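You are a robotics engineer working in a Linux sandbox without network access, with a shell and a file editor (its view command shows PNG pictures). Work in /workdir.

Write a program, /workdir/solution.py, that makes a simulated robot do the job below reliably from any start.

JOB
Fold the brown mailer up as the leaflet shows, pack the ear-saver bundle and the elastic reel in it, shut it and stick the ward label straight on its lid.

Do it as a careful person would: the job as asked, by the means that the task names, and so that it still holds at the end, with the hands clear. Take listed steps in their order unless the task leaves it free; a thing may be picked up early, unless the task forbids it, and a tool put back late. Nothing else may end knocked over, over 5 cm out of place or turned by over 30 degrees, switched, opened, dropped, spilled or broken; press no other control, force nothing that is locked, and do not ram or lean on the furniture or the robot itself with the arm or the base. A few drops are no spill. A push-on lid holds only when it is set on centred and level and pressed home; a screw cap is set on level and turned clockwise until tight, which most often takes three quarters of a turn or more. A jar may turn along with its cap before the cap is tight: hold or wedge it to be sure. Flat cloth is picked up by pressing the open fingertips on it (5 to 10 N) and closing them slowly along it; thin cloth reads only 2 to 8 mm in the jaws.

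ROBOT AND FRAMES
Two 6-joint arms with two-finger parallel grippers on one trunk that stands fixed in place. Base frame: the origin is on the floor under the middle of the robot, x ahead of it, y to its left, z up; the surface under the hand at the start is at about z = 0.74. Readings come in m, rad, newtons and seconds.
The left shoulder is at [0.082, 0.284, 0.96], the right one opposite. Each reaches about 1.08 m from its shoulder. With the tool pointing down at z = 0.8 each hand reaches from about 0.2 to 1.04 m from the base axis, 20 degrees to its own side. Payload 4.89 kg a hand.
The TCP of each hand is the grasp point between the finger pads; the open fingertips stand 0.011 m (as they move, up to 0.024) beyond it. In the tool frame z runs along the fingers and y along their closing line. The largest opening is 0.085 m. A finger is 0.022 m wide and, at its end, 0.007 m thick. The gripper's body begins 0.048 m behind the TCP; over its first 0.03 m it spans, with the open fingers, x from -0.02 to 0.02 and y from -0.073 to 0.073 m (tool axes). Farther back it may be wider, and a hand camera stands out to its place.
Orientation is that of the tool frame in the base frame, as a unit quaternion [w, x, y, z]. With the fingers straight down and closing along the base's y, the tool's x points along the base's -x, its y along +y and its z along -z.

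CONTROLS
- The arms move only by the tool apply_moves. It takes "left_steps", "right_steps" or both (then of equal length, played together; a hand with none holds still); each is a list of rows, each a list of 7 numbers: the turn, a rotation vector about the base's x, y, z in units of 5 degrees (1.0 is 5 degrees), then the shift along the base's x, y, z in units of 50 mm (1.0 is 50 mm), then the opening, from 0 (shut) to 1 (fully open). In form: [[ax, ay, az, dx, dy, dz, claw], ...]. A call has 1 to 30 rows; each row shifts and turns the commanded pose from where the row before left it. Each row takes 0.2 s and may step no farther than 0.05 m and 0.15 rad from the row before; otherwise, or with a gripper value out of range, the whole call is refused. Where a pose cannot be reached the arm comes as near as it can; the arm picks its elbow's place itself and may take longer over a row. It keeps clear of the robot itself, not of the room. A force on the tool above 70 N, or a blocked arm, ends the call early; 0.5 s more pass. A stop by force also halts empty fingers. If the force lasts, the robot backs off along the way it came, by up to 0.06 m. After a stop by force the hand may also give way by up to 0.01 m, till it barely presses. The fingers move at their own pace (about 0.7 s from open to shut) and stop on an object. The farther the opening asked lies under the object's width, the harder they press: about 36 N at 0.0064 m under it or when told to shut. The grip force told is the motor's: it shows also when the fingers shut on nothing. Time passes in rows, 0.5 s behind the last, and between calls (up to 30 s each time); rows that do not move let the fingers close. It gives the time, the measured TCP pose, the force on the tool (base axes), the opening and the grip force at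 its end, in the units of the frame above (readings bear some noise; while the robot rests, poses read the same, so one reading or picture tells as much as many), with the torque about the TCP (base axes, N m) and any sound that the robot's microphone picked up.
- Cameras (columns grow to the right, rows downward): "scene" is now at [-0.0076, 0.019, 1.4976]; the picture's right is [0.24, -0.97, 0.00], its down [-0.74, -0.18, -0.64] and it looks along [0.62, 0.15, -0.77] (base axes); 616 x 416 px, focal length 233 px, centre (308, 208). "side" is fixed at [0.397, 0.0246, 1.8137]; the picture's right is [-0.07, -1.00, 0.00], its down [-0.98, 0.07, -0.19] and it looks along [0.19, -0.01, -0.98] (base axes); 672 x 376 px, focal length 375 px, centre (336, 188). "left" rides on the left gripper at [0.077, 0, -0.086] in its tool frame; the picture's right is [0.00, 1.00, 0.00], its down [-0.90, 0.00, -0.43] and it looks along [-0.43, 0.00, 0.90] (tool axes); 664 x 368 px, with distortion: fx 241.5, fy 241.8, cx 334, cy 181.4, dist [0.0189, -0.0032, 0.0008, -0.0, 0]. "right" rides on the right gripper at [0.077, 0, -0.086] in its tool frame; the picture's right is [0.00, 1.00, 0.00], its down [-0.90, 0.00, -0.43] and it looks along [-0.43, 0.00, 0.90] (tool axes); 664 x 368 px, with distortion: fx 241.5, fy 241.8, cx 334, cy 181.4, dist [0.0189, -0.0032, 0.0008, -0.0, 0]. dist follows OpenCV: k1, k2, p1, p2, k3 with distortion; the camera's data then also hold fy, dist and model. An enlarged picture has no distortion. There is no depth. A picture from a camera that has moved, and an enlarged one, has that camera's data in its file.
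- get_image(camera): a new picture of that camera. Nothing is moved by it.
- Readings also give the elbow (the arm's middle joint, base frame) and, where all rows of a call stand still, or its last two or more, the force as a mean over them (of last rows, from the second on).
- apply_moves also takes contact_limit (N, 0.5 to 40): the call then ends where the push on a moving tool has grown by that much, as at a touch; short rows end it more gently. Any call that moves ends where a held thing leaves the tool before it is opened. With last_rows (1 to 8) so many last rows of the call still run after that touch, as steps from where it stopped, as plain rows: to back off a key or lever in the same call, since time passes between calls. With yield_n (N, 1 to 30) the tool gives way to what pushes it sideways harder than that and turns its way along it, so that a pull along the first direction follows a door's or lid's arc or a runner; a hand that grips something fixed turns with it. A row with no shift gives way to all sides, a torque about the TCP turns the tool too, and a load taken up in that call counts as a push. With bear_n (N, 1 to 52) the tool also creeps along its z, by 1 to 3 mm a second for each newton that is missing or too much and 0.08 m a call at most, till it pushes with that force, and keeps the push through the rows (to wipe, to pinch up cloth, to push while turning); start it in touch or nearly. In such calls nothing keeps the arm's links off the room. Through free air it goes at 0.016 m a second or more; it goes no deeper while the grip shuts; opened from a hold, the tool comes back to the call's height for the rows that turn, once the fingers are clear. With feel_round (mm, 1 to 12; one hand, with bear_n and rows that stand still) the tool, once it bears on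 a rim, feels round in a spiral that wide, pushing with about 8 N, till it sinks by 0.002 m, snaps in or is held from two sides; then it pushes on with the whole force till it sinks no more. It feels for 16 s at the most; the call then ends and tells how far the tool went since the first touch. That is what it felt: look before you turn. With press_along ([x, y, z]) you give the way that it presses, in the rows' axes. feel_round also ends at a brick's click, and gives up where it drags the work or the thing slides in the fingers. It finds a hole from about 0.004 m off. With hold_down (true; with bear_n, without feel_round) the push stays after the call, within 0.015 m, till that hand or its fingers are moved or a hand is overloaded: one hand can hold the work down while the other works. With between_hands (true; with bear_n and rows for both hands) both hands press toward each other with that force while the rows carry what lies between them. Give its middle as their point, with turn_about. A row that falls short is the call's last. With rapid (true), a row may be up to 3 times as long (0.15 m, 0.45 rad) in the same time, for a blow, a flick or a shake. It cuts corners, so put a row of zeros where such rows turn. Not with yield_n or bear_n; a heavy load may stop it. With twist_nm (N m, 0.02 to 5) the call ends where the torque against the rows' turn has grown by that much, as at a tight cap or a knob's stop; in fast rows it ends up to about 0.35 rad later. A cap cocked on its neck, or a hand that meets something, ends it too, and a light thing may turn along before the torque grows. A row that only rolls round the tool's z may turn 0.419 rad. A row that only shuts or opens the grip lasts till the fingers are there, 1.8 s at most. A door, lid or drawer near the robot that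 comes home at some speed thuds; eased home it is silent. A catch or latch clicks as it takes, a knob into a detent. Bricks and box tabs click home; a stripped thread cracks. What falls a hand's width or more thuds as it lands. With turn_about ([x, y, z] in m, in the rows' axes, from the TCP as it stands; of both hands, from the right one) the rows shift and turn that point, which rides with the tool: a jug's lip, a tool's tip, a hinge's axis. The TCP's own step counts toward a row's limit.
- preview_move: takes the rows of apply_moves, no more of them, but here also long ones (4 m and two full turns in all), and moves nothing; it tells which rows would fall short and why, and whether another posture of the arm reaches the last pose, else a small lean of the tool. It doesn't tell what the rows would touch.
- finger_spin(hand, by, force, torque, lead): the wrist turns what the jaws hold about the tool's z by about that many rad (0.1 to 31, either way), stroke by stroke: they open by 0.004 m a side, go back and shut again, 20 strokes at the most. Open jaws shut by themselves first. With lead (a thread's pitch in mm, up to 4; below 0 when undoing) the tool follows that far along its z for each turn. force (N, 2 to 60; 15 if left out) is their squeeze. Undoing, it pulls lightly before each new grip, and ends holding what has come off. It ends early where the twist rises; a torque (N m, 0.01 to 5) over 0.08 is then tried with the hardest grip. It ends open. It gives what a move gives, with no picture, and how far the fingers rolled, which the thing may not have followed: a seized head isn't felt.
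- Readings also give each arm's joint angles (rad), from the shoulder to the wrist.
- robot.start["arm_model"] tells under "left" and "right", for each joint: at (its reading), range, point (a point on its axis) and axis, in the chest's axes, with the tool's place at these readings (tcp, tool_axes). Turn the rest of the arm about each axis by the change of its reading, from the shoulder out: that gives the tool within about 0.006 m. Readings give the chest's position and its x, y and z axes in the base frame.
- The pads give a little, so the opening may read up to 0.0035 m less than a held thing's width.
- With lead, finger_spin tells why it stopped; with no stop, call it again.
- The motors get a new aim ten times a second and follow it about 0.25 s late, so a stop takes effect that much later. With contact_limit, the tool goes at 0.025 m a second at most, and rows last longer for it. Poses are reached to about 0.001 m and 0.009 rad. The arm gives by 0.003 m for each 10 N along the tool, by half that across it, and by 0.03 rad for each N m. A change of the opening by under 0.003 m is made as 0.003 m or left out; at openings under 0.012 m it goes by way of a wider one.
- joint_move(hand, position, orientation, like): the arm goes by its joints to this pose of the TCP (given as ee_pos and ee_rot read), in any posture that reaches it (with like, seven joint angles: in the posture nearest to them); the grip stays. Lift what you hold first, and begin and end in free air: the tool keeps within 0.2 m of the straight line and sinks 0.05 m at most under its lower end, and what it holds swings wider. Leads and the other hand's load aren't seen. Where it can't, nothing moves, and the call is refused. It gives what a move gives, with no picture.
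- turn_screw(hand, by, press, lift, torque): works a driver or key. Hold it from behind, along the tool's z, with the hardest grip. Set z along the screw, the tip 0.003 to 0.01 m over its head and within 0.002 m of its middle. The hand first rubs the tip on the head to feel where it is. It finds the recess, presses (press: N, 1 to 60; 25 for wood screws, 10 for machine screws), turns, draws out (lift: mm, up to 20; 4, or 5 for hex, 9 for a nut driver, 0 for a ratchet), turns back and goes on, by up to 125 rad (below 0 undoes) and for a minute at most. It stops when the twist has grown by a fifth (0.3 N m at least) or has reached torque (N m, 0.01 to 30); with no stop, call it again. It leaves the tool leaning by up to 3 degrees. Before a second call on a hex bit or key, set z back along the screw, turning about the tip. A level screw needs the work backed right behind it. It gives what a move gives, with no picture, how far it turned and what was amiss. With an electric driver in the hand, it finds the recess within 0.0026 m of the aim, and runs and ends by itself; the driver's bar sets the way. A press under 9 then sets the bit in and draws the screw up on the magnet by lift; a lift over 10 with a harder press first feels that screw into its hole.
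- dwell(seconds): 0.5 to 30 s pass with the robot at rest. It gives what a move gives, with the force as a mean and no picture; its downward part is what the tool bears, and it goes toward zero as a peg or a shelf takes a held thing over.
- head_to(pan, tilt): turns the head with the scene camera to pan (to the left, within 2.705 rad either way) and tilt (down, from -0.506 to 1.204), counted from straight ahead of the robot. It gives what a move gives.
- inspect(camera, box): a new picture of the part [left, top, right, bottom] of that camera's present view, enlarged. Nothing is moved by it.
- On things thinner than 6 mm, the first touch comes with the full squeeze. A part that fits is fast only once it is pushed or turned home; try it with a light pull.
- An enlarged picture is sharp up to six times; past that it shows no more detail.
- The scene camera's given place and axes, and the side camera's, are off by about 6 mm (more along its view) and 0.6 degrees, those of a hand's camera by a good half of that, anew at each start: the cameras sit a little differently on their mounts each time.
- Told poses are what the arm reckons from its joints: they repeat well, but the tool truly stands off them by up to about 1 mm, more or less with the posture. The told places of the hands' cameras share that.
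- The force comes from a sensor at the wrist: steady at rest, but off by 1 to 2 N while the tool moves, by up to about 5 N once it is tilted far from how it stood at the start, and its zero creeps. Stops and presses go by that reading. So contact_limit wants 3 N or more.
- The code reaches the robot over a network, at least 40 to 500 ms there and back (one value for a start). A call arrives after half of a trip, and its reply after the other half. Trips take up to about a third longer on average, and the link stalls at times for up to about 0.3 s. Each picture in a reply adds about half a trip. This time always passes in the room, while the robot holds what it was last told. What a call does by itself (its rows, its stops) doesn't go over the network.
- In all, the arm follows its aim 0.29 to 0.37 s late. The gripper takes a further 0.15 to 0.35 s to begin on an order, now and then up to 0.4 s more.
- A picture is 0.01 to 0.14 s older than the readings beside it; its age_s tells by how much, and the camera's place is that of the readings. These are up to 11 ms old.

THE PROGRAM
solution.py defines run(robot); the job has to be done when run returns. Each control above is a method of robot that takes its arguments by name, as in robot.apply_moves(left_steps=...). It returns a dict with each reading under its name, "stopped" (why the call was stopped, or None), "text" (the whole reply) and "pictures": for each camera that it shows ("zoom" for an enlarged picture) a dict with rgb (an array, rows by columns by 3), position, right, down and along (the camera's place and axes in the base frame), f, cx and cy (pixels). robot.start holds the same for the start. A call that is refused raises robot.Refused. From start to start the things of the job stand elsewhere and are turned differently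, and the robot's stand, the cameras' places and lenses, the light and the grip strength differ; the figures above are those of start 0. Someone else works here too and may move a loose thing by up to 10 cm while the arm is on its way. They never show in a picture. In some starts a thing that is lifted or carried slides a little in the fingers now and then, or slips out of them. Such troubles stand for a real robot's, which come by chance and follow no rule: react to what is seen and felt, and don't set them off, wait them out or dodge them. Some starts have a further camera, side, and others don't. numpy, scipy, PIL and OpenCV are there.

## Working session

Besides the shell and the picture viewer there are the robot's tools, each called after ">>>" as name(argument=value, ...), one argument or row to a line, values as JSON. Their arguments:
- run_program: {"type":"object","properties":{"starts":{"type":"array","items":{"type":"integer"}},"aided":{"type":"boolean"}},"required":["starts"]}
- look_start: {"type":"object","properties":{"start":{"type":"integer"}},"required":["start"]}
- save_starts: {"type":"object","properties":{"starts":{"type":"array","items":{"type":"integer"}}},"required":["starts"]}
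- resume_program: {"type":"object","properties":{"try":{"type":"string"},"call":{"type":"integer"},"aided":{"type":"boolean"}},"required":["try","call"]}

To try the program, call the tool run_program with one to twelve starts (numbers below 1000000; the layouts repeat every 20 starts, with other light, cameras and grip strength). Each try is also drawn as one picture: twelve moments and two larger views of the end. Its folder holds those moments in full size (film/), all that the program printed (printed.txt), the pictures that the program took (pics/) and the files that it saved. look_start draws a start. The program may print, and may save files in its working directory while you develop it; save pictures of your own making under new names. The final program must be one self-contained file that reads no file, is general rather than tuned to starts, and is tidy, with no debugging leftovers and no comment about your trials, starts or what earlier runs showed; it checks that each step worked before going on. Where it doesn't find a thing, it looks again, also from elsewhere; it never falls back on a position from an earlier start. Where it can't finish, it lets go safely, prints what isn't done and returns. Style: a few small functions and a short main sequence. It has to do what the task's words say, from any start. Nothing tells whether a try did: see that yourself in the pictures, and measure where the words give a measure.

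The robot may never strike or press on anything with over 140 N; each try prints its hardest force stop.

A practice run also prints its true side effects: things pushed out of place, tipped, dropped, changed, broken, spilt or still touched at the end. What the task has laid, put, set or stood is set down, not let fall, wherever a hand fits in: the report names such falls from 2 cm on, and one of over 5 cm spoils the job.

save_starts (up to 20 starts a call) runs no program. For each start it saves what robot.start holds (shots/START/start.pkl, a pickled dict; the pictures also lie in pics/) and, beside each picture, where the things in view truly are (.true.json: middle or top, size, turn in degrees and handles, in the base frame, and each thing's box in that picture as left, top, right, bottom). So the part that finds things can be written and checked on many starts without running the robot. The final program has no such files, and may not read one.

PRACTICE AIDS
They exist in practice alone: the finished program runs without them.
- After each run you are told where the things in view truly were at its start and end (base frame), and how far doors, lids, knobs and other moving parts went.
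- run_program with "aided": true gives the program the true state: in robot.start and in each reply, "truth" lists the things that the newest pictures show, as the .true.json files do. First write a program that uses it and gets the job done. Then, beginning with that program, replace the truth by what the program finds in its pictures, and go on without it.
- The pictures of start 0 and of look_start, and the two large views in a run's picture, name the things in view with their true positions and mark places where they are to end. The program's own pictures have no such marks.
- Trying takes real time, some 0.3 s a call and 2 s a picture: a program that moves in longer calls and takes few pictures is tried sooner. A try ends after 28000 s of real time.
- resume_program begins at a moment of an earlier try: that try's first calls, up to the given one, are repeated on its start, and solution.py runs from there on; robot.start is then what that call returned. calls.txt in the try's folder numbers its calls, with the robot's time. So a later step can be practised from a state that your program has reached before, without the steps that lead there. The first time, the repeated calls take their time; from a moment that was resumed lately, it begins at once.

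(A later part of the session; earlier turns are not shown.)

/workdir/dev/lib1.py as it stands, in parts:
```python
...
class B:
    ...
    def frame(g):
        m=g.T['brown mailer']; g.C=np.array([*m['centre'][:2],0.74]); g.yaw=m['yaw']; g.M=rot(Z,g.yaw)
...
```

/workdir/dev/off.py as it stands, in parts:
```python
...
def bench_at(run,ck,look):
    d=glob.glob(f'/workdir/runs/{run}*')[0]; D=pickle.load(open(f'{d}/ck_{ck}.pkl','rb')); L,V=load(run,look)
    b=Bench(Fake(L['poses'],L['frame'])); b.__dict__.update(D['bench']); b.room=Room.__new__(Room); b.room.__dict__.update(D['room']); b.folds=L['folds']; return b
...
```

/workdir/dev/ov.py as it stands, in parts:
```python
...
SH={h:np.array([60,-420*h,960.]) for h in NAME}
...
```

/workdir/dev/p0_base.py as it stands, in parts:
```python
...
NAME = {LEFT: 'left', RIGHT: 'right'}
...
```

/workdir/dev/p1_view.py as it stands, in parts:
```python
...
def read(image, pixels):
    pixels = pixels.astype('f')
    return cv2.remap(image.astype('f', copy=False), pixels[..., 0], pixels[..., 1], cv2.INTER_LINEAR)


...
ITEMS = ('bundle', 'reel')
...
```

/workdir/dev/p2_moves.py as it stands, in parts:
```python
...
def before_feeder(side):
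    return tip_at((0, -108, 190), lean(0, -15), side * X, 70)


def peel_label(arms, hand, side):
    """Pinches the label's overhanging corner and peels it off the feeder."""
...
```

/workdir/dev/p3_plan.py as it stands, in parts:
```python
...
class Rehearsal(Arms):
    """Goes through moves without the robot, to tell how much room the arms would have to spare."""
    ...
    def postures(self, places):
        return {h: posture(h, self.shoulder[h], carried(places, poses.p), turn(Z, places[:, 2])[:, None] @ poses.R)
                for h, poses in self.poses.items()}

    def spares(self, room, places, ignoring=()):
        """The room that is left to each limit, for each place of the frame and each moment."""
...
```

```bash
cd /workdir/dev; cat p3_plan.py p4_bench.py
```

```text
# ---------------------------------------------------------------- finding room to work

def bare_table(view):
    """The pixels of smooth and pale regions."""
    shade = cv2.GaussianBlur(view.light, (0, 0), 1) + 0.01
    rough = cv2.morphologyEx(shade, cv2.MORPH_GRADIENT, round_kernel(2)) / shade
    bare = np.zeros(shade.shape, 'u1')
    for roughest, darkest in ((0.1, 0.8), (0.05, 0.9)):
        labels, count = ndimage.label((shade > 0.5) & (view.brown < 0.45) & (rough < roughest) & (view.clear > 0))
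        bare |= np.r_[False, ndimage.mean(shade, labels, np.arange(1, count + 1)) > darkest][labels]
    return cv2.dilate(bare, round_kernel(2))


class Room:
    """Where the table is and what stands on it, as distances on a grid."""
    CELL, TALL = 8, 280
    GRID = level_grid((700, 0), 1200, CELL, TABLE)

    def __init__(self, views, known):
        """Reads the table from pictures. Whatever is on it besides the known solids counts as tall."""
        bare, covered = np.zeros((2,) + self.GRID.shape[:2])
        for view in views:
            open_view, plain = view.clear * (1 - cv2.dilate(view.silhouette(known), round_kernel(6))), bare_table(view)
            bare += view.sample(view.clear * plain, self.GRID) > 0.5
            covered += view.sample(open_view * (1 - plain), self.GRID) > 0.5
        things = cv2.dilate(footprint(known, self.GRID), round_kernel(6)) > 0
        bare = cv2.morphologyEx((bare > covered).astype('u1'), cv2.MORPH_OPEN, round_kernel(2)) > 0
        labels, _ = ndimage.label(bare | things)
        places = self.GRID[bare & (labels == np.bincount(labels[things]).argmax())]
        table = footprint([places], self.GRID) > 0
        free = cv2.morphologyEx((bare | things).astype('u1'), cv2.MORPH_OPEN, round_kernel(5))
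        tall = cv2.morphologyEx(self.behind_edge(places) * (1 - free), cv2.MORPH_OPEN, round_kernel(3))
        self.support = self.distance(~table)
        self.things = {'tall': (self.TALL, self.distance(tall > 0)), 'robot': (60, self.distance(self.GRID[..., 0] < 160))}

    def behind_edge(self, places):
        """The cells that may be table: those behind the longest edge that the seen part turns to the robot."""
        corners = cv2.approxPolyDP(cv2.convexHull(places[:, :2].astype('f')), 12, True)[:, 0]
        edges = np.roll(corners, -1, 0) - corners
        facing = corners[:, 0] * edges[:, 1] - corners[:, 1] * edges[:, 0] < 0
        along = unit([*edges[np.argmax(np.linalg.norm(edges, axis=1) * facing)], 0])
        inside = np.ones(self.GRID.shape[:2], 'u1')
        for axis in (along, np.cross(Z, along)):
            low, high = (places @ axis).min(), (places @ axis).max()
            inside &= ((self.GRID @ axis > low + 25) | (high < 0)) & ((self.GRID @ axis < high - 25) | (low > 0))
        return inside

    def distance(self, mask):
        """How far each cell lies outside the mask; below zero inside it."""
        return ((ndimage.distance_transform_edt(~mask) - ndimage.distance_transform_edt(mask)) * self.CELL).astype('f')

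    def distance_from(self, solids):
        return self.distance(footprint(solids, self.GRID) > 0)

    def put(self, name, solids):
        self.things[name] = np.vstack(solids)[:, 2].max() - TABLE, self.distance_from(solids)

    def look_up(self, field, points):
        cells = ((points[..., :2] - self.GRID[0, 0, :2]) / self.CELL + 0.5).astype(int).clip(0, len(field) - 1)
        return field[cells[..., 1], cells[..., 0]]

    def clearance(self, points, ignoring=()):
        """How far points are from the things that stand on the table."""
        gaps = []
        for height, field in map(self.things.get, set(self.things) - set(ignoring)):
            aside, over = self.look_up(field, points), points[..., 2] - TABLE - height
            gaps.append(np.where(over > 0, np.hypot(np.maximum(aside, 0), over), aside))
        return np.min(gaps, axis=0)


class Rehearsal(Arms):
    """Goes through moves without the robot, to tell how much room the arms would have to spare."""

    def __init__(self, shoulder, start, moves=None, frame=Frame(0, 0, 0)):
        self.shoulder, self.frame, self.clicks, self.aims, self.moments = shoulder, frame, 0, {}, []
        self.play({h: [self.frame.pose_to_base(pose)] for h, pose in start.items()})
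        if moves:
            moves(self)
        kept, marks = [], np.zeros((0, 3 * len(start), 3))
        for moment in self.moments:
            mark = [pose.p + pose.R @ arm for pose in moment.values() for arm in (0 * Z, -240 * Z, 80 * X)]
            if (np.linalg.norm(marks - mark, axis=2).max(1) > 45).all():
                kept.append(moment)
                marks = np.r_[marks, [mark]]
        self.poses = {h: Pose(*map(np.array, zip(*(moment[h] for moment in kept)))) for h in start}
        tips = np.array([pose.tip + side * pose.R[:, 1] * pose.width / 2
                         for moment in self.moments for pose in moment.values() for side in NAME])
        self.tips = tips[np.unique((tips / 12).round(), axis=0, return_index=True)[1]]

    def play(self, paths, **options):
        for row in zip(*paths.values()):
            self.aims.update(zip(paths, row))
            self.moments.append({h: self.aim(h) for h in self.aims})

    def force(self, hand):
        return np.zeros(3)

    def settle(self, hand):
        pass

    def wait(self, seconds):
        pass

    def postures(self, places):
        return {h: posture(h, self.shoulder[h], carried(places, poses.p), turn(Z, places[:, 2])[:, None] @ poses.R)
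                for h, poses in self.poses.items()}

    def spares(self, room, places, ignoring=()):
        """The room that is left to each limit, for each place of the frame and each moment."""
        arms, places = self.postures(np.atleast_2d(places)), np.atleast_2d(places)
        spare = [room.look_up(room.support, carried(places, self.tips[self.tips[:, 2] < 5])) - 5,
                 room.clearance(carried(places, self.tips), ignoring) - 10]
        for hand, (balls, radii, span, roll) in arms.items():
            spare += [790 - span, span - 185, 2 * (175 - np.abs(roll)),
                      gap_between(balls[..., :13, :], radii[:13], balls[..., -9:, :], radii[-9:]) - 20,
                      (room.clearance(balls[..., :-9, :], ignoring) - radii[:-9]).min(-1) - 5]
            if -hand in arms:
                spare.append(gap_between(balls, radii, arms[-hand].balls[..., 10:, :], radii[10:]) - 25)
        return spare

    def leeway(self, room, places, ignoring=()):
        """For each place of the frame, the least room that is left anywhere."""
        return np.hstack(self.spares(room, places, ignoring)).min(1)

    def low_parts(self, place, height=35):
        """Solids that cover where the arms come below this height."""
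        parts = [(tip, 12) for tip in Frame(*place).to_base(self.tips)]
        for arm in self.postures(place[None]).values():
            parts += [part for balls in arm.balls[0] for part in zip(balls, arm.radii)]
        return [ball + disc(radius, 0, 0) for ball, radius in parts if ball[2] - radius < TABLE + height]


def carried(places, points):
    """Points of a frame that stands at each of the places (x, y, yaw), in the base frame."""
    return points @ np.swapaxes(turn(Z, places[:, 2]), 1, 2) + (places * (1, 1, 0) + TABLE * Z)[:, None]


def outline(solids):
    points = along_edges(solids, edge_samples(solids))
    return points[np.unique((points / 22).round(), axis=0, return_index=True)[1]]


Slide = namedtuple('Slide', 'worth leeway way')


class Slides:
    """The places to which the mailer can be slid from where it is, and the effort that it takes."""
    PIVOT, STEPS = np.array([0, 50, 0]), np.array([20, 20, 7.5])
    LATTICE = np.moveaxis(np.mgrid[-16:17, -16:17, -24:25], 0, -1)

    def __init__(self, room, frame, solids, ignoring):
        pivots = self.LATTICE.reshape(-1, 3) * self.STEPS + (*frame.to_base(self.PIVOT)[:2], frame.yaw)
        self.places, points = pivots - turn(Z, pivots[:, 2]) @ self.PIVOT, outline(solids)
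        self.spare = np.concatenate([np.minimum(
            room.clearance(carried(part, points), ignoring).min(1),
            room.look_up(room.support, carried(part, block(-60, 60, 0, 80, 0, 0))).min(1))
            for part in np.array_split(self.places, 60)])
        toll = np.interp(self.spare, (-20, 5, 30), (2000, 120, 20)).reshape(self.LATTICE.shape[:3])
        self.effort = np.where(self.LATTICE.any(-1), np.inf, 0)
        for _ in range(70):
            self.effort = np.minimum(self.effort, ndimage.minimum_filter(self.effort, 3) + toll
                                     + 0.1 * np.linalg.norm(self.LATTICE, axis=-1))

    def best(self, leeway):
        """The slide to the place where leeway(places) is best for the effort."""
        def worth(spare, effort):
            return np.interp(spare, (-500, 4, 18), (-1500, 4, 18)) - 10 * (effort > 0) - effort / 60

        effort = self.effort.ravel()
        hope = worth(self.spare + 5, effort)
        best = (-np.inf, 0, 0)
        for part in np.array_split(np.argsort(-hope)[:12000], 200):
            if hope[part[0]] < best[0]:
                break
            spare = np.minimum(leeway(self.places[part]), self.spare[part] + 5)
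            best = max(best, *zip(worth(spare, effort[part]), spare, part))
        return Slide(*best[:2], self.way_to(best[2]))

    def way_to(self, number):
        """The places from the present one to this one, in straight stretches of at most five steps."""
        shape = self.effort.shape
        way, spare = [np.array(np.unravel_index(number, shape))], self.spare.reshape(shape)
        while self.effort[tuple(way[0])] > 0:
            near = (way[0] + np.argwhere(np.ones((3, 3, 3))) - 1).clip(0, np.subtract(shape, 1))
            way.insert(0, near[self.effort[tuple(near.T)].argmin()])

        def least(cells):
            return min(15, spare[tuple(np.round(cells).astype(int).T)].min())

        corners = [0]
        while corners[-1] < len(way) - 1:
            i = corners[-1]
            corners.append(max(k for k in range(i + 1, min(i + 6, len(way)))
                               if least(np.linspace(way[i], way[k], k - i + 1)) >= least(way[i:k + 1])))
        return self.places.reshape(*shape, 3)[tuple(np.array(way)[corners].T)]


# ---------------------------------------------------------------- the bench: what lies where

class Bench:
    """Keeps track of the mailer and the things round it, and moves them to make room."""

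    def __init__(self, arms):
        self.arms, self.room = arms, None
        self.mount_errors = {h: np.zeros(6) for h in NAME}
        self.folds, self.places = {}, {}
        self.middle = np.mean([arms.aim(h).tip[1] for h in NAME])
        self.closer = self.peel = None

    def look(self, *hands):
        """New pictures from these hands' cameras, with the robot's own parts left out."""
        views, arms = [], self.arms
        for hand in hands:
            view = View(arms.robot.get_image(camera=NAME[hand])['pictures'][NAME[hand]], hand, self.mount_errors[hand])
            view.hide_fingers(arms.measured(hand))
            for h in NAME:
                arm, first = posture(h, arms.shoulder[h], *arms.measured(h)[:2]), 10 * (h == hand)
                view.hide_balls(arm.balls[first:], arm.radii[first:])
            views.append(view)
        return views

    def find(self, name, views, around, radius):
        """Looks for a thing on the table, and notes where it is. Returns whether it was seen."""
        thing = THINGS[name]
        grid = level_grid(around, radius, 3, TABLE + thing.level)
        allowed = self.room.look_up(self.room.support, grid) > -20
        allowed &= np.any([np.linalg.norm(grid - shoulder, axis=-1) < 1100 for shoulder in self.arms.shoulder.values()], axis=0)
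        if name in self.places:
            allowed &= self.room.look_up(self.room.things['tall'][1], grid) > -20
        place = locate(views, thing, grid, allowed)
        if place is not None:
            self.places[name] = facing_label(views, place) if name == 'feeder' else place
            self.room.put(name, standing(thing.solids, place))
        return place is not None

    def find_in_box(self, item, hand):
        """Looks for an item from a hand that stands over the box. Returns whether it was seen."""
        views, frame = self.look(hand), self.arms.frame
        if item == 'reel':
            place = reel_in_box(views[0], frame)
        else:
            grid = level_grid(frame.origin, 150, 3, TABLE + 13)
            place = locate(views, THINGS[item], grid, (np.abs(frame.from_base(grid)) < 48).all(-1))
        if place is not None:
            self.places[item] = place
        return place is not None

    def overviews(self):
        """Yields pictures of the table from high above, from one place after another."""
        arms, aside = self.arms, np.sign(self.middle + 200)
        for y in self.middle + aside * np.array([0, -200, 120]):
            views = []
            for x, z, tilt in ((400, 470, 0), (500, 490, -25)):
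                poses = {h: tip_at((x, y - h * 270, TABLE + z), lean(tilt), -X, 85) for h in NAME}
                arms.travel({h: arms.frame.pose_from_base(poses[h]) for h in NAME}, 400)
                views += self.look(*NAME)
            yield views

    def survey(self):
        """Finds the blank, the things and the free table."""
        views = []
        for more in self.overviews():
            views, self.places = views + more, {}
            place = locate(views, BLANK, level_grid((600, self.middle), 800, 5, TABLE))
            if place is None:
                continue
            place = self.fit_mounts(views, place)
            self.room = Room(views, standing(BLANK.solids, place))
            if all(self.find(name, views, place, 700) for name in THINGS):
                known = {name: standing(THINGS[name].solids, self.places[name]) for name in THINGS}
                self.room = Room(views, sum(known.values(), standing(BLANK.solids, place)))
                self.arms.frame = Frame(*place)
                for name, solids in known.items():
                    self.room.put(name, solids)
                return
        raise Failed('not all things were found')

    def seek(self, name):
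        """Looks all over the table for a thing that is not where it was."""
        for views in self.overviews():
            if any(self.find(name, some, self.arms.frame.place, 700) for some in [views] + [[view] for view in views]):
                return
        raise Failed(f'the {name} is not to be seen')

    def fit_mounts(self, views, place):
        """Finds how the cameras sit on their mounts, from pictures of the flat blank. Returns its place."""
        def shape(numbers):
            self.mount_errors = {LEFT: numbers[3:9], RIGHT: numbers[9:]}
            for view in views:
                view.correct(self.mount_errors[view.hand])
            return standing(BLANK.solids, numbers)

        numbers, _ = fit(views, 'brown', shape, [*place] + [0] * 12, [10, 10, 3] + [3, 3, 3, 0.4, 0.4, 0.4] * 2, (10, 6, 4, 3))
        shape(numbers)
        return numbers[:3]

    def calibrate(self):
        """Fits the cameras' mounts and the blank's place closely, from near by."""
        views = []
        for poses in calibration_poses():
            self.arms.fly_both({h: [pose] for h, pose in poses.items()})
            views += self.look(*NAME)
        place = sweep(views, 'brown', lambda n: standing(BLANK.solids, n), self.arms.frame.place, (100, 100, 25))
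        self.arms.frame = Frame(*self.fit_mounts(views, place))

    def measure(self, hands, *creases):
        """Finds where the mailer lies and how far these creases are folded, from where the hands stand."""
        views = self.look(*hands)

        def shape(numbers):
            return standing(mailer({**self.folds, **dict(zip(creases, numbers[3:]))}), numbers)

        guess, results = [*self.arms.frame.place, *(self.folds.get(c, 0) for c in creases)], []
        for spans in ((15, 15, 4), (50, 50, 15), (120, 120, 45)):
            start = sweep(views, 'brown', shape, guess, [*spans] + [80] * len(creases))
            results.append(fit(views, 'brown', shape, start, [8, 8, 3] + [10] * len(creases), (6, 4, 3)))
            if results[-1][1] > 0.7:
                break
        numbers, agreement = max(results, key=lambda result: result[1])
        if agreement < 0.35:
            raise Failed('the mailer does not look as it should')
        self.arms.frame = Frame(*numbers[:3])
        self.folds.update(zip(creases, numbers[3:]))
        return agreement

    def rehearse(self, start, moves=None):
        """Goes through moves from these poses, while the other hand stays where it is."""
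        return Rehearsal(self.arms.shoulder, {h: start.get(h, self.arms.aim(h)) for h in NAME}, moves, self.arms.frame)

    def leeway(self, start, moves=None, ignoring=()):
        return self.rehearse(start, moves).leeway(self.room, self.arms.frame.place, ignoring)[0]

    def aside(self, hand, part=1):
        """A pose this part of the way from where a hand is to high before its own shoulder."""
        arms = self.arms
        tip = arms.aim(hand).tip
        tip += part * (arms.frame.from_base(arms.shoulder[hand] + (320, 0, 180)) - tip)
        return tip_at(tip, Z, -X @ arms.frame.R, arms.aims[hand].width).above(240)

    def travel(self, goals, height, then=lambda arms: None, ignoring=()):
        """Takes the roomiest way to the goals. A hand that would hinder the other, then too, first stands aside."""
        def go(arms, away, higher, bend):
            if away:
                arms.travel({h: poses[away] for h, poses in asides.items()}, 240)
            arms.travel(goals, height + higher, bend)

        def cost(away, higher, bend):
            rehearsal = self.rehearse({}, lambda arms: (go(arms, away, higher, bend), then(arms)))
            spare = np.hstack(rehearsal.spares(self.room, self.arms.frame.place, ignoring))
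            return np.maximum(0, 15 - spare).sum() + 8 * away + higher / 10 + abs(bend) / 20

        asides = {h: [self.aside(h, part) for part in np.linspace(0, 1, 4)] for h in NAME if -h in goals}
        ways = [(0, 0, 0)] if cost(0, 0, 0) < 5 else product(range(4), (0, 110), (0, 120, -120))
        go(self.arms, *min(ways, key=lambda way: cost(*way)))

    def make_room(self, moves, options, limit=lambda option, places: np.inf):
        """Brings the mailer to where there is room for moves(arms, option), and under a further limit. Returns
        the option to take."""
        arms = self.arms
        rehearsals = [Rehearsal(arms.shoulder, {h: watch(h) for h in NAME}, lambda a: moves(a, option)) for option in options]

        def best(ignoring):
            slides = Slides(self.room, arms.frame, mailer(self.folds), ignoring)
            plans = [slides.best(lambda places: np.minimum(r.leeway(self.room, places, ignoring), limit(option, places)))
                     for r, option in zip(rehearsals, options)]
            return max(zip(plans, rehearsals, options), key=lambda choice: choice[0].worth)

        for attempt in range(16):
            plan, _, option = best(())
            if plan.worth < -12 and attempt < 3:
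                other, rehearsal, _ = best(ITEMS)
                if other.worth > plan.worth + 12 and self.clear_away(other.way, rehearsal):
                    continue
            if len(plan.way) == 1:
                break
            if self.folds:
                self.watch()
                slide(arms, max(NAME, key=lambda h: self.leeway({}, lambda a: pinch_front(a, h))), plan.way[1:])
            else:
                self.drag_to(plan.way[1])
            self.measure(NAME)
        if plan.leeway < -25:
            raise Failed('there is no room to work')
        self.watch()
        return option

    def watch(self):
        """Brings both hands to where they look at the mailer."""
        if any(np.linalg.norm(self.arms.aim(h).p - watch(h).p) > 12 for h in NAME):
            self.travel({h: watch(h) for h in NAME}, 240 if self.folds else 220)

    def drag_to(self, goal):
        """One stroke that drags the flat blank toward a goal, in the surest way for which there is room."""
        arms = self.arms
        toward_robot = -X @ arms.frame.R

        def start(hold, hands):
            return at_spots(hold.looks, 220, hands, toward_robot, 85)

        def worth(hold, hands):
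            support, *others = self.rehearse(start(hold, hands), lambda a: drag(a, hold, hands, toward_robot, goal)).spares(
                self.room, arms.frame.place)
            spare = np.hstack(others).min()
            return min(0, spare) + spare / 50 + min(0, support.min()) * (1.1 - hold.share) + 25 * hold.share

        hold, hands = max(product(HOLDS, permutations(NAME)), key=lambda way: worth(*way))
        self.travel(start(hold, hands), 220)
        self.measure(NAME)
        drag(arms, hold, hands, toward_robot, goal)
        arms.frame = Frame(*arms.frame.place + hold.share * (goal - arms.frame.place))

    def in_frame(self, place):
        return np.array([*self.arms.frame.from_base((*place[:2], TABLE))[:2], place[2] - self.arms.frame.yaw])

    def ways_to_grip(self, item, place):
        turns = (0, 180) if item == 'bundle' else range(0, 360, 30)
        return [self.in_frame(place + (0, 0, angle)) for angle in turns]

    def best_grip(self, item, hands):
        """The grip on an item that leaves most room: that room, the hand and the item's place in the frame."""
        def leeway(hand, spot):
            pose = grip_pose(item, spot).by(z=15)
            spare = self.leeway({hand: pose.above(200), -hand: self.aside(-hand)}, lambda a: a.fly(hand, [pose]), [item])
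            return min(40, spare) - abs(self.arms.roll(hand, pose)) / 20 - np.linalg.norm(self.arms.aim(hand).p - pose.p) / 30

        return max((leeway(h, spot), h, tuple(spot)) for h in hands for spot in self.ways_to_grip(item, self.places[item]))

    def pick(self, item, hands=NAME):
        """Picks an item up, looking again till it lies still under the fingers. Returns the hand."""
        arms, width, height = self.arms, GRIPS[item][0], 200
        for _ in range(12):
            seen = self.places[item]
            leeway, hand, spot = self.best_grip(item, hands)
            if leeway < -50:
                break
            pose, now = grip_pose(item, spot), arms.aim(hand)
            if np.linalg.norm(now.p[:2] - pose.p[:2]) > 25 or now.R[:, 0] @ pose.R[:, 0] < 0.8:
                height = max(height, 200)
                self.travel({hand: pose.above(height)}, 250, lambda a: a.fly(hand, [pose]), [item])
            else:
                arms.fly(hand, [pose.above(height)])
            if not self.find(item, self.look(hand), seen, 130 + height):
                if height > 300:
                    self.seek(item)
                height = 200 if height > 300 else 330
            elif height > 40 or np.linalg.norm(self.places[item][:2] - seen[:2]) > 6:
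                height = 40
            else:
                pose = grip_pose(item, min(self.ways_to_grip(item, self.places[item]), key=lambda s: abs(wrap(s[2] - spot[2]))))
                if not arms.move(hand, [pose.above(34), pose], 5, contact_limit=6):
                    arms.move(hand, [pose.by(width=width - 8)] * 3)
                    arms.fly(hand, [pose.by(z=40, width=width - 8)], 15)
                    if self.holds(hand, item):
                        del self.room.things[item]
                        return hand
                    arms.move(hand, [pose.by(z=12, width=width - 8), pose.by(z=12), pose.by(z=12)], 10)
                height = 200
        raise Failed(f'the {item} could not be picked up')

    def holds(self, hand, item):
        return abs(self.arms.measured(hand).width - GRIPS[item][0]) < 5.5

    def clear_away(self, way, rehearsal):
        """Moves the items that lie in the mailer's way or the hands' to freer spots. Returns whether it moved any."""
        arms, room, moved = self.arms, self.room, False
        between = [place for a, b in zip(way, way[1:]) for place in np.linspace(a, b, 5)] + [way[-1]]
        needed = sum((standing(mailer(self.folds), place) for place in between), rehearsal.low_parts(way[-1]))
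        needed = room.distance_from(needed)
        for item in ITEMS:
            place, points = self.places[item], outline(THINGS[item].solids)
            spots = np.mgrid[-600:601:20, -600:601:20, 0:360:30].reshape(3, -1).T + place * (1, 1, 0)
            lying = carried(spots, points)
            spare = np.min([room.clearance(lying, [item]), room.look_up(room.support, lying) - 8,
                            room.look_up(needed, lying)], axis=(0, 2))
            now = room.look_up(needed, carried(place[None], points)).min()
            spots, spare = spots[spare > max(now + 20, 10)], spare[spare > max(now + 20, 10)]
            if now > 10 or not len(spots):
                continue
            reach = {h: Rehearsal(arms.shoulder, {h: grip_pose(item, (0, 0, 0))}).leeway(room, spots, [item]) for h in NAME}
            hands = [h for h in NAME if reach[h].max() > 10 and self.best_grip(item, [h])[0] > -15]
            if not hands:
                continue
            hand = self.pick(item, hands)
            worth = np.minimum(np.minimum(spare, reach[hand]), 35) - np.linalg.norm((spots - place)[:, :2], axis=1) / 40
            self.carry(hand, item, spots[worth.argmax()])
            moved = True
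        return moved

    def carry(self, hand, item, spot):
        """Sets the item that a hand holds down at a spot of the table."""
        arms = self.arms
        pose = grip_pose(item, self.in_frame(spot)).by(width=arms.aims[hand].width)
        self.travel({hand: pose.above(50)}, 200 if self.folds else 110)
        set_down(arms, hand, pose)
        arms.fly(hand, [arms.aim(hand).above(240, 85)])
        self.places[item] = spot
        if not self.find(item, self.look(hand), spot, 400):
            self.room.put(item, standing(THINGS[item].solids, spot))
```

```bash
cd /workdir/dev; cat p1_view.py; cat off.py ed.py
```

```text
# ---------------------------------------------------------------- pictures

class View:
    """A picture from a hand's camera: where it was taken from and how card-like, blue or dark each pixel is."""

    def __init__(self, picture, hand, mount_error=np.zeros(6)):
        self.hand = hand
        self.K = np.array([[picture['f'], 0, picture['cx'] - 0.5],
                           [0, picture.get('fy', picture['f']), picture['cy'] - 0.5], [0, 0, 1]])
        left, _, right = np.linalg.svd([picture['right'], picture['down'], picture['along']])
        self.told_axes, self.told_position = left @ right, np.array(picture['position']) * 1000
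        self.correct(mount_error)
        rgb = cv2.undistort(picture['rgb'], self.K, np.array(picture.get('dist', np.zeros(5)), float))
        rgb = cv2.GaussianBlur(rgb.astype('f'), (0, 0), 0.7)
        darkest = rgb.min(2)
        self.rgb = rgb / np.median(rgb[darkest >= np.percentile(darkest, 88)], axis=0)
        red, green, blue = np.moveaxis(self.rgb, 2, 0)
        self.light = self.rgb.mean(2)
        self.brown = np.clip((red - blue) / (red + blue + 0.06) / 0.26, 0, 1.3)
        self.blue = np.clip(((blue - red) / (red + blue + 0.1) - 0.05) / 0.19, 0, 1) * (blue > 1.05 * green)
        self.dark = np.clip((0.67 - self.rgb.max(2)) / 0.22, 0, 1)
        self.pale = np.clip(self.light, 0, 1) * np.clip(1.2 - self.brown, 0, 1)
        self.clear = np.ones_like(self.light)
        self.clear[:3] = self.clear[-3:] = self.clear[:, :3] = self.clear[:, -3:] = 0

    def hide_fingers(self, pose):
        """Leaves out the pixels that the camera's own gripper covers."""
        half, reach = pose.width / 2, finger_reach(pose.width)
        finger = (13, half - 2, reach + 2), (13, half + 11, reach + 2), (15, half + 23, reach - 42), (15, half - 2, reach - 42)
        links = finger[2], finger[3], (21, half + 34, reach - 46), (21, 76, -62), (21, 8, -58)
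        for part in (finger, links, ((21, 0, -47), (21, 40, -47), (24, 40, -70), (24, 0, -70))):
            for side in NAME:
                corners = np.array([(x * i, y * side, z) for x, y, z in part for i in (-1, 1)])
                cv2.fillConvexPoly(self.clear, cv2.convexHull(self.project(pose.p + corners @ pose.R.T).astype('i')), 0)

    def hide_balls(self, balls, radii):
        for ball, radius in zip(balls, radii):
            if (ball - self.position) @ self.axes[2] > radius:
                outline = self.project(ball + 1.35 * radius * unit(np.argwhere(np.ones((4, 4, 4))) - 1.5))
                cv2.fillConvexPoly(self.clear, cv2.convexHull(outline.astype('i')), 0)

    def correct(self, mount_error):
        """Allows for the camera's shift and turn on its mount."""
        self.position = self.told_position + mount_error[:3] @ self.told_axes
        self.axes = Rotation.from_rotvec(mount_error[3:], degrees=True).as_matrix() @ self.told_axes

    def project(self, points):
        seen = (points - self.position) @ self.axes.T @ self.K.T
        return np.clip(seen[..., :2] / np.maximum(seen[..., 2:], 1), -9000, 9000)

    def sample(self, image, points):
        """An image of this view's size, read at a grid of points in the room."""
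        return read(image, self.project(points))

    def silhouette(self, solids, zoom=1):
        mask = np.zeros(np.multiply(self.light.shape, zoom), 'u1')
        for solid in solids:
            corners = ((self.project(solid) + 0.5) * zoom - 0.5) * 8
            cv2.fillConvexPoly(mask, cv2.convexHull(corners.round().astype('i')), 1, shift=3)
        return mask


def read(image, pixels):
    pixels = pixels.astype('f')
    return cv2.remap(image.astype('f', copy=False), pixels[..., 0], pixels[..., 1], cv2.INTER_LINEAR)


# ---------------------------------------------------------------- shapes

def prism(outline, bottom, top):
    return np.array([(x, y, z) for z in (bottom, top) for x, y in outline], float)


def block(x0, x1, y0, y1, bottom, top):
    return prism([(x0, y0), (x1, y0), (x1, y1), (x0, y1)], bottom, top)


def disc(radius, bottom, top):
    return prism(radius * np.transpose(cos_sin(np.arange(0, 360, 15))), bottom, top)


def mirrored(half):
    return half + [(-x, y) for x, y in half[::-1]]


def mailer_panels():
    """For each panel: the panel it hangs on, its direction and distance from the middle, and its outline."""
    panels = {'floor': (None, Y, 0, mirrored([(103.3, -56.5), (103.3, 56.5)])),
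              'front': ('floor', -Y, 56.5, mirrored([(100, -56.5), (100, -118.5)])),
              'back': ('floor', Y, 56.5, mirrored([(100, 56.5), (100, 119.5)])),
              'lid': ('back', Y, 119.5, mirrored([(92, 119.5), (92, 228)])),
              'tuck': ('lid', Y, 228, mirrored([(86.5, 228), (86.5, 265), (82, 278), (68, 284)]))}
    ear = [(100, 57.5), (147, 57.5), (151, 65), (151, 100), (126, 114.5), (100, 116)]
    sides = {'front ear': ('front', 100, [(x, -y) for x, y in ear]),
             'back ear': ('back', 100, ear),
             'wing': ('lid', 92, [(92, 121), (105, 124), (121, 135), (144, 166), (144, 203), (92, 220)]),
             'outer wall': ('floor', 103.3, [(103.3, -57), (166.3, -57), (166.3, 57), (103.3, 57)]),
             'wall top': ('outer wall', 166.3, [(166.3, -53.5), (173.2, -53.5), (173.2, 53.5), (166.3, 53.5)]),
             'inner wall': ('wall top', 173.2, [(173.2, -53.5), (233, -50.5), (233, 50.5), (173.2, 53.5)])}
    for name, (parent, hinge, outline) in sides.items():
        for side in NAME:
            panels[name, side] = (parent if parent in panels else (parent, side), side * X, hinge,
                                  [(side * x, y) for x, y in outline])
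    return panels


PANELS = mailer_panels()
Thing = namedtuple('Thing', 'colour solids marks level yaws least_score')
LABEL_HINGE = np.array([0, -11.5, 0])
LABEL_TAB, LABEL_BODY = block(-38, 38, -35, -11.5, 0, 0.3), block(-38, 38, -11.5, 35, 0, 0.3)
SHUT_BOX = block(-105, 105, -58, 58, 0, 66)
LABEL_ON_LID = np.array([18, 0, 64])
BLUE_ENDS = [block(-70, -20, -13, 13, 0, 19), block(20, 70, -13, 13, 0, 19)]
FEEDER_TOP = [block(-56, -40, -56, 55, 74, 75), block(40, 56, -56, 55, 74, 75), block(-56, 56, -10, 55, 74, 75)]
LABEL_ON_FEEDER = np.array([0, -47.5, 75.5])
THINGS = {'bundle': Thing('blue', BLUE_ENDS, BLUE_ENDS, 10, range(0, 180, 10), 0.75),
          'reel': Thing('dark', [disc(27, 0, 19)], [disc(27, 0, 19)], 10, [0], 1.1),
          'feeder': Thing('dark', [block(-60, 60, -59, 59, 0, 75)], FEEDER_TOP, 75, range(0, 360, 6), 0.9)}
ITEMS = ('bundle', 'reel')


def mailer(folds):
    """The mailer's panels as solids, with its creases folded by these angles."""
    placed, solids = {None: (np.eye(3), np.zeros(3))}, []
    for name, (parent, outward, distance, outline) in PANELS.items():
        R, shift = placed[parent]
        hinge = outward * distance + 1.5 * Z
        fold = turn(np.cross(outward, Z), folds.get(name, 0))
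        placed[name] = R @ fold, shift + R @ (hinge - fold @ hinge)
        solids.append(prism(outline, 0, 3) @ placed[name][0].T + placed[name][1])
    return solids


BLANK = Thing('brown', mailer({}), mailer({}), 0, range(0, 360, 4), 0.9)


def edge_samples(solids, spacing=7):
    """Points along the edges of prisms, as corner numbers and how far between them each lies."""
    samples, first = [], 0
    for solid in solids:
        n = len(solid) // 2
        for a, b in [(k + i, k + (i + 1) % n) for k in (0, n) for i in range(n)] + [(i, i + n) for i in range(n)]:
            count = int(np.linalg.norm(solid[a] - solid[b]) / spacing + 0.4)
            samples += [(first + a, first + b, (i + 0.5) / count) for i in range(count)]
        first += len(solid)
    a, b, part = np.transpose(samples)
    return a.astype(int), b.astype(int), part[:, None]


def along_edges(solids, samples):
    corners = np.vstack(solids)
    return corners[samples[0]] * (1 - samples[2]) + corners[samples[1]] * samples[2]


# ---------------------------------------------------------------- finding things

def round_kernel(radius):
    return cv2.getStructuringElement(cv2.MORPH_ELLIPSE, (2 * radius + 1,) * 2)


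def level_grid(middle, radius, cell, z):
    steps = np.arange(-radius, radius + cell / 2, cell)
    xs, ys = np.meshgrid(middle[0] + steps, middle[1] + steps)
    return np.stack([xs, ys, np.full_like(xs, z, float)], -1)


def footprint(solids, grid):
    mask = np.zeros(grid.shape[:2], 'u1')
    for solid in solids:
        cells = (solid[:, :2] - grid[0, 0, :2]) / (grid[0, 1, 0] - grid[0, 0, 0])
        cv2.fillConvexPoly(mask, cv2.convexHull((cells * 8).round().astype('i')), 1, shift=3)
    return mask


def search(views, colour, solids, grid, yaws, allowed=1):
    """Where a shape stands out in this colour on the grid's level: a list of (contrast, x, y, yaw)."""
    cell = grid[0, 1, 0] - grid[0, 0, 0]
    seen = sum(v.sample(v.clear, grid) for v in views)
    shade = (sum(v.sample(np.minimum(getattr(v, colour), 1) * v.clear, grid) for v in views) + 0.004) / (seen + 0.01)
    size = np.linalg.norm(np.vstack(solids)[:, :2], axis=1).max()
    rim = int(np.ceil(np.clip(size / 5, 10, 25) / cell))
    patch = level_grid((0, 0), (np.ceil(size / cell) + rim + 1) * cell, cell, 0)
    scores = []
    for yaw in yaws:
        turned = [solid @ turn(Z, yaw).T for solid in solids]
        inside = footprint(turned, patch)
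        around = cv2.dilate(inside, round_kernel(rim)) - inside + 3 * (footprint([np.vstack(turned)], patch) - inside)
        scores.append(cv2.filter2D(shade, -1, inside / inside.sum() - around / around.sum()))
    contrast, best_yaw = np.max(scores, axis=0) * allowed, np.take(yaws, np.argmax(scores, axis=0))
    peaks = (contrast == ndimage.maximum_filter(contrast, int(40 / cell))) & (contrast > 0.36)
    return sorted(zip(contrast[peaks], *grid[peaks].T[:2], best_yaw[peaks]), reverse=True)[:20]


def match_edges(view, colour, solids, samples, reach):
    """Looks across a shape's outline for the step in colour. Returns which samples found it, where, the
    outline's normals there and how many samples were in sight."""
    pixels = view.project(along_edges(solids, samples))
    corners = view.project(np.vstack(solids))
    normals = unit((corners[samples[1]] - corners[samples[0]])[:, ::-1] * (1, -1) + 1e-9)
    mask = view.silhouette(solids, 2)
    sides = read(mask, (pixels[:, None] + normals[:, None] * np.array([[-1], [1]]) + 0.5) * 2 - 0.5)
    normals *= np.sign(sides[:, :1] - sides[:, 1:])
    offsets = np.arange(-reach - 3, reach + 3.1, 0.5)
    lines = pixels[:, None] + normals[:, None] * offsets[:, None]
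    in_sight = (np.abs(sides[:, 0] - sides[:, 1]) > 0.7) & (read(view.clear, lines).min(1) > 0.9)
    profile = read(getattr(view, colour), lines)
    step = profile[:, :-8] - profile[:, 8:]
    peak = np.argmax(step[:, 2:-2] * (1 - 0.3 * np.abs(offsets[6:-6]) / reach), axis=1) + 6
    rows, near = np.arange(len(peak))[:, None], peak[:, None] + np.arange(-5, 6)
    slope = np.maximum(0, profile[rows, near - 1] - profile[rows, near + 1]) ** 2 + 1e-9
    found = pixels + normals * ((slope * offsets[near]).sum(1) / slope.sum(1))[:, None]
    good = in_sight & (step[rows[:, 0], peak - 4] > 0.3)
    return good, found[good], normals[good], in_sight.sum()


def fit(views, colour, shape, guess, doubt, reaches=(10, 5, 3)):
    """Fits the numbers of shape(numbers), a list of solids, to its outlines in the views. doubt tells how far
    each may be from its guess. Returns the numbers and the share of the outline that agrees."""
    numbers = guess = np.array(guess, float)
    samples = edge_samples(shape(guess))
    for reach in reaches:
        solids = shape(numbers)
        matches = [match_edges(view, colour, solids, samples, reach) for view in views]

        def misses(trial):
            points = along_edges(shape(trial), samples)
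            return np.concatenate([((view.project(points[good]) - found) * normals).sum(1)
                                   for view, (good, found, normals, _) in zip(views, matches)])

        def costs(trial):
            miss = misses(trial) / (reach / 4)
            return np.r_[np.sign(miss) * np.sqrt(np.log1p(miss ** 2)), (trial - guess) / doubt]

        numbers = optimize.least_squares(costs, numbers, x_scale=doubt, max_nfev=15).x
    return numbers, (np.abs(misses(numbers)) < 1.5).sum() / (sum(m[3] for m in matches) + 10)


def sweep(views, colour, shape, guess, spans):
    """Moves each number in turn, within its span, to where the shape covers most of the colour."""
    weights = [(np.minimum(getattr(view, colour), 1) - 0.5) * view.clear for view in views]

    def cover(numbers):
        solids = shape(numbers)
        return sum((view.silhouette(solids) * weight).sum() for view, weight in zip(views, weights))

    numbers = np.array(guess, float)
    for scale in (1, 0.5, 0.15):
        for change in np.diag(spans)[np.nonzero(spans)] * scale:
            trials = [(cover(numbers + change * t) - 25 * abs(t), t) for t in np.linspace(-1, 1, 11)]
            numbers = numbers + change * max(trials)[1]
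    return numbers


def locate(views, thing, grid, allowed=1):
    """The place on the table that fits a thing best, or None."""
    found = []
    for contrast, *guess in search(views, thing.colour, thing.marks, grid, thing.yaws, allowed):
        place, agreement = fit(views, thing.colour, lambda n: standing(thing.solids, n), guess, (12, 12, 25), (10, 8, 6, 4, 3))
        found.append((contrast + agreement, *place))
    return np.array(max(found)[1:]) if found and max(found)[0] > thing.least_score else None


def reel_in_box(view, frame):
    """The place of the reel in the box's shade, told by its pale core in a black ring, or None."""
    grid = frame.to_base(level_grid((0, 0), 110, 1, 22))
    radius = np.linalg.norm(level_grid((0, 0), 22, 1, 0), axis=-1)
    match = cv2.matchTemplate(view.sample(np.log(view.rgb[..., 0] + 0.03), grid), (radius < 11.5).astype('f'),
                              cv2.TM_CCOEFF_NORMED, mask=((radius > 9) & (radius < 22)).astype('f'))
    grid = grid[22:-22, 22:-22]
    match = np.nan_to_num(match, posinf=0) * view.sample(view.clear, grid)
    return np.array([*grid.reshape(-1, 3)[match.argmax(), :2], frame.yaw]) if match.max() > 0.55 else None


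def label_shape(frame, middle, pitch, numbers):
    """The label's tab and body. The tab is pitched about its hinge, and the body droops from it."""
    x, y, skew, droop, roll = numbers
    parts = LABEL_TAB, (LABEL_BODY - LABEL_HINGE) @ turn(X, droop) + LABEL_HINGE
    parts = [part @ turn(Z, -skew) + (x, y, 0) - LABEL_HINGE for part in parts]
    return [frame.to_base(part @ turn(Y, roll) @ turn(X, pitch) + LABEL_HINGE + middle) for part in parts]


def fit_label(views, frame, middle, pitch=0):
    """How far the label's middle is from this point of the frame (x, y) and how far it is turned, or None."""
    doubt = (6, 6, 8, 0.5 + pitch / 3, 0.5 + pitch / 10)
    guesses = [(0, 0, 0, droop * pitch, 0) for droop in (0.25, 0.7)]
    guesses += [(x, y, skew, 0.25 * pitch, 0) for x in (-10, 10) for y in (-10, 10) for skew in (-18, 0, 18)]
    fits = [fit(views, 'pale', lambda n: label_shape(frame, middle, pitch, n), guess, doubt, (14, 8, 5, 3)) for guess in guesses]
    numbers, agreement = max(fits, key=lambda result: result[1])
    return numbers[:3] if agreement > 0.4 else None


def facing_label(views, place):
    """The feeder's place, turned by quarters till its front is the side with the white label."""
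    def darkness(turned):
        patch = Frame(*turned).to_base(level_grid((0, -34), 20, 2, LABEL_ON_FEEDER[2]))
        return sum(view.sample(view.dark * view.clear, patch).sum() for view in views)

    return min((place + (0, 0, angle) for angle in (0, 90, 180, -90)), key=darkness)


def standing(solids, place, z=0):
    return [Frame(*place[:3]).to_base(solid + z * Z) for solid in solids]


"""offline bench from a run's checkpoint + look"""
exec(open('/workdir/dev/ov.py').read().split("if __name__")[0])
for f in('p4_bench','p5_job'): exec(open(f'/workdir/dev/{f}.py').read())
np.set_printoptions(precision=0,suppress=True,linewidth=200)
TERMS=['sup','tip']+[h+t for h in 'LR' for t in('far','near','roll','self','room','arm')]
class Fake(Arms):
    def __init__(s,poses,frame): s.shoulder=SH; s.frame=Frame(*frame); s.aims={h:Pose(*p) for h,p in poses.items()}; s.clicks=0; s.trace=[]
    def measured(s,h): return s.aims[h]
    def play(s,paths,**o):
        for row in zip(*paths.values()): s.aims.update(zip(paths,row)); s.trace.append(dict(s.aims))
def bench_at(run,ck,look):
    d=glob.glob(f'/workdir/runs/{run}*')[0]; D=pickle.load(open(f'{d}/ck_{ck}.pkl','rb')); L,V=load(run,look)
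    b=Bench(Fake(L['poses'],L['frame'])); b.__dict__.update(D['bench']); b.room=Room.__new__(Room); b.room.__dict__.update(D['room']); b.folds=L['folds']; return b
def report(trace):
    P={h:posture(h,SH[h],np.array([t[h].p for t in trace]),np.array([t[h].R for t in trace])) for h in NAME}
    for h in NAME:
        a=P[h]; print(NAME[h],'span',a.span[::3],'\n roll',a.roll[::3],'\n self',gap_between(a.balls[:,:13],a.radii[:13],a.balls[:,-9:],a.radii[-9:])[::3])
    print('arm',gap_between(P[1].balls,P[1].radii,P[-1].balls,P[-1].radii)[::3])
def sub(f,a,b,n=1):
    s=open(f).read(); assert s.count(a)>=1,(f,a); open(f,'w').write(s.replace(a,b) if n==0 else s.replace(a,b,n))
def between(f,a,b,new):
    s=open(f).read(); i=s.index(a); j=s.index(b,i) if b else len(s); open(f,'w').write(s[:i]+new+s[j:])
```

```bash
cd /workdir/runs; for s in 224 233 236; do echo == $s; grep -v '  drag' 057_start$s/log.txt | cut -c1-200 | tail -22; done
```

```text
== 224
#6 find bundle [412 266 23]err[-4.4 -0.8 -0.9]
#6 find reel [514 423 -3]err[-2.1 0.2 -0.0]
#6 find feeder [930 -121 281]err[-10.3 1.4 -3.2]
== 0 call 7 t=12 wall=38
#10 meas [657 109 293] q0.63 err[2.8 0.5 -0.0]  
#17 meas [580 90 261] q0.60 err[3.0 0.9 -0.1]  
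#18 room [580 90 261] -1 
#27 cal err[0.7 -0.7 -0.3]
#49 meas [581 95 260] q0.92 err[-0.3 -1.0 0.6] [6 1] bw=2 fw=8
#73 meas [581 93 259] q0.86 err[0.1 -0.8 0.5] [68 17] bw=18 fw=68
#95 meas [580 91 260] q0.90 err[-0.4 -0.2 0.2] [72 13] bw=13 fw=73
#119 meas [578 90 261] q0.90 err[-0.8 -0.3 -0.2] [75 13] bw=13 fw=75
#119 FAIL Failed('the front wall did not come up') @ fold_walls 
 #120 end bw=13 fw=75 err[-0.8 -0.3 -0.2]
== 233
#6 find feeder [406 -828 259]err[-3.8 -3.3 0.4]
== 0 call 7 t=14 wall=37
#9 find bundle [-268 -130 -184]err[5.7 1.4 0.3]
#11 find bundle [-267 -132 -181]err[6.3 -0.4 3.1]
#21 find bundle [-411 193 -258]err[-2.2 5.7 0.4]
#21 carried bundle [623 -57 180]
#23 find reel [-324 25 -258]err[0.4 5.8 -0.0]
#25 find reel [-325 25 -249]err[-0.6 5.5 0.0]
#35 find reel [-318 -141 -260]err[2.7 -4.7 0.0]
#35 carried reel [277 -83 0]
#38 meas [365 -423 259] q0.62 err[1.5 6.4 0.4]  
#45 meas [354 -340 263] q0.58 err[1.5 6.5 -0.2]  
#48 meas [354 -340 263] q0.58 err[1.7 6.4 -0.2]  
#55 meas [411 -250 259] q0.57 err[1.8 6.6 0.6]  
#56 room [411 -250 259] -1 Rnear13
#65 cal err[-0.7 0.3 0.5]
#89 meas [406 -246 258] q0.92 err[-1.3 -0.1 -0.0] [68 0] bw=3 fw=68 l=-4
#113 meas [403 -247 259] q0.91 err[-1.1 0.3 -0.1] [72 10] bw=10 fw=72
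#136 meas [403 -248 259] q0.92 err[-1.0 -0.0 0.0] [74 9] bw=9 fw=74
#158 meas [401 -248 259] q0.93 err[-0.9 0.3 0.2] [76 9] bw=9 fw=76
#158 FAIL Failed('the front wall did not come up') @ fold_walls 
 #159 end bw=9 fw=76 err[-0.9 0.3 0.2]
== 236
#186 find bundle [-344 -119 -192]err[-0.3 -0.6 -0.0]
#188 find bundle [-342 -120 -192]err[2.0 -2.1 -0.3]
#199 inbox bundle [-3 -27 -181]err[1.4 -0.3 -1.1]
#202 meas [654 -95 280] q0.93 err[0.6 -0.5 -0.1]  
#204 find reel [-418 73 -279]err[0.8 -1.2 0.0]
#206 find reel [-399 31 -282]err[-0.2 1.9 -0.0]
#208 find reel [-387 5 -281]err[0.2 -0.5 0.0]
#210 find reel [-387 5 -283]err[0.8 -0.7 0.0]
#212 find reel [-386 5 -277]err[1.2 0.1 -0.0]
#223 inbox reel [1 20 0]err[1.2 0.3 -0.0]
#226 meas [653 -95 280] q0.92 err[0.5 -0.6 -0.0]  
== 3 call 227 t=471 wall=1312
 #244 fold_wings llw=104 rlw=172 err[0.3 -1.6 1.0]
  #249 STOP in row 2 (left hand): the held thing left the tool; the commanded p
#252 meas [654 -96 280] q0.88 err[0.2 -1.6 0.4] [8 110] llw=103 l=6 rlw=104 tf=113
 #259 shut_lid llw=103 rlw=103 err[0.1 -2.5 0.4]
#266 meas [652 -96 280] q0.82 err[-0.1 -3.9 -0.1] [97] llw=103 rlw=103
== 4 call 267 t=558 wall=1606
#269 find feeder [7 -5 357]err[-0.1 -5.6 0.3]
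#269 label [-1.4 3.4 -0.6]
#270 FAIL Failed('an arm did not get there: out of reach') @ stick_label fetch_label peel_label fly fly_both move_both play 
 #271 end llw=103 err[328.3 -24.0 69.7]
```

```bash
cd /workdir/runs/057_start236; tail -8 calls.txt | cut -c1-400; ls; cd /workdir/dev; cat > t13.py <<'E'
exec(open('off.py').read())
b=bench_at('057_start236',4,269)
print(b.peel,b.places, b.arms.frame.place)
hand,side=b.peel
for h in NAME: print(h,b.arms.aims[h].p, b.arms.aims[h].R[:,2])
for hand in NAME:
  for side in NAME:
    r=Rehearsal(SH,{hand:before_feeder(side)},lambda a:peel_label(a,hand,side))
    sp=r.spares(b.room,b.places['feeder'],['feeder',*ITEMS])
    print(hand,side,[ '%.0f'%s.min() for s in sp if s.size])
    if (hand,side)==b.peel:
        P=r.postures(b.places['feeder'][None])[hand]; print(P.span,P.roll)
E
python t13.py
```

```text
266 556.0 s get_image
267 557.7 s dwell
268 563.9 s apply_moves
269 564.0 s get_image
270 567.4 s apply_moves
271 567.5 s get_image
272 569.4 s apply_moves
273 571.9 s apply_moves
calls.txt
ck_0.pkl
ck_1.pkl
ck_2.pkl
ck_3.pkl
ck_4.pkl
film
film.png
log.txt
look003.pkl
look006.pkl
look010.pkl
look017.pkl
look020.pkl
look027.pkl
look030.pkl
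look037.pkl
look040.pkl
look047.pkl
look050.pkl
look057.pkl
look061.pkl
look064.pkl
look067.pkl
look091.pkl
look103.pkl
look114.pkl
look117.pkl
look122.pkl
look153.pkl
look183.pkl
look186.pkl
look188.pkl
look199.pkl
look202.pkl
look204.pkl
look206.pkl
look208.pkl
look210.pkl
look212.pkl
look223.pkl
look226.pkl
look252.pkl
look266.pkl
look269.pkl
pics
printed.txt
solution.py
(1, 1) {'bundle': array([627., -96.,  99.]), 'reel': array([673., -92., 280.]), 'feeder': array([ 969., -175.,   -7.])} [ 969. -175.   -7.]
-1 [558.  91. 970.] [-0. -0. -1.]
1 [ 948. -286.  957.] [ 0.  0. -1.]
-1 -1 ['102', '-397', '883', '230', '493', '97']
-1 1 ['91', '-437', '908', '47', '517', '58']
1 -1 ['102', '-21', '555', '309', '240', '97']
1 1 ['91', '-21', '593', '-8', '240', '60']
[[811. 798. 791. 793. 797. 795. 796. 802. 810. 801. 785. 778.]] [[ 177. -178. -173. -164. -161. -169. -174. -178.  179.  178. -179. -174.]]
```

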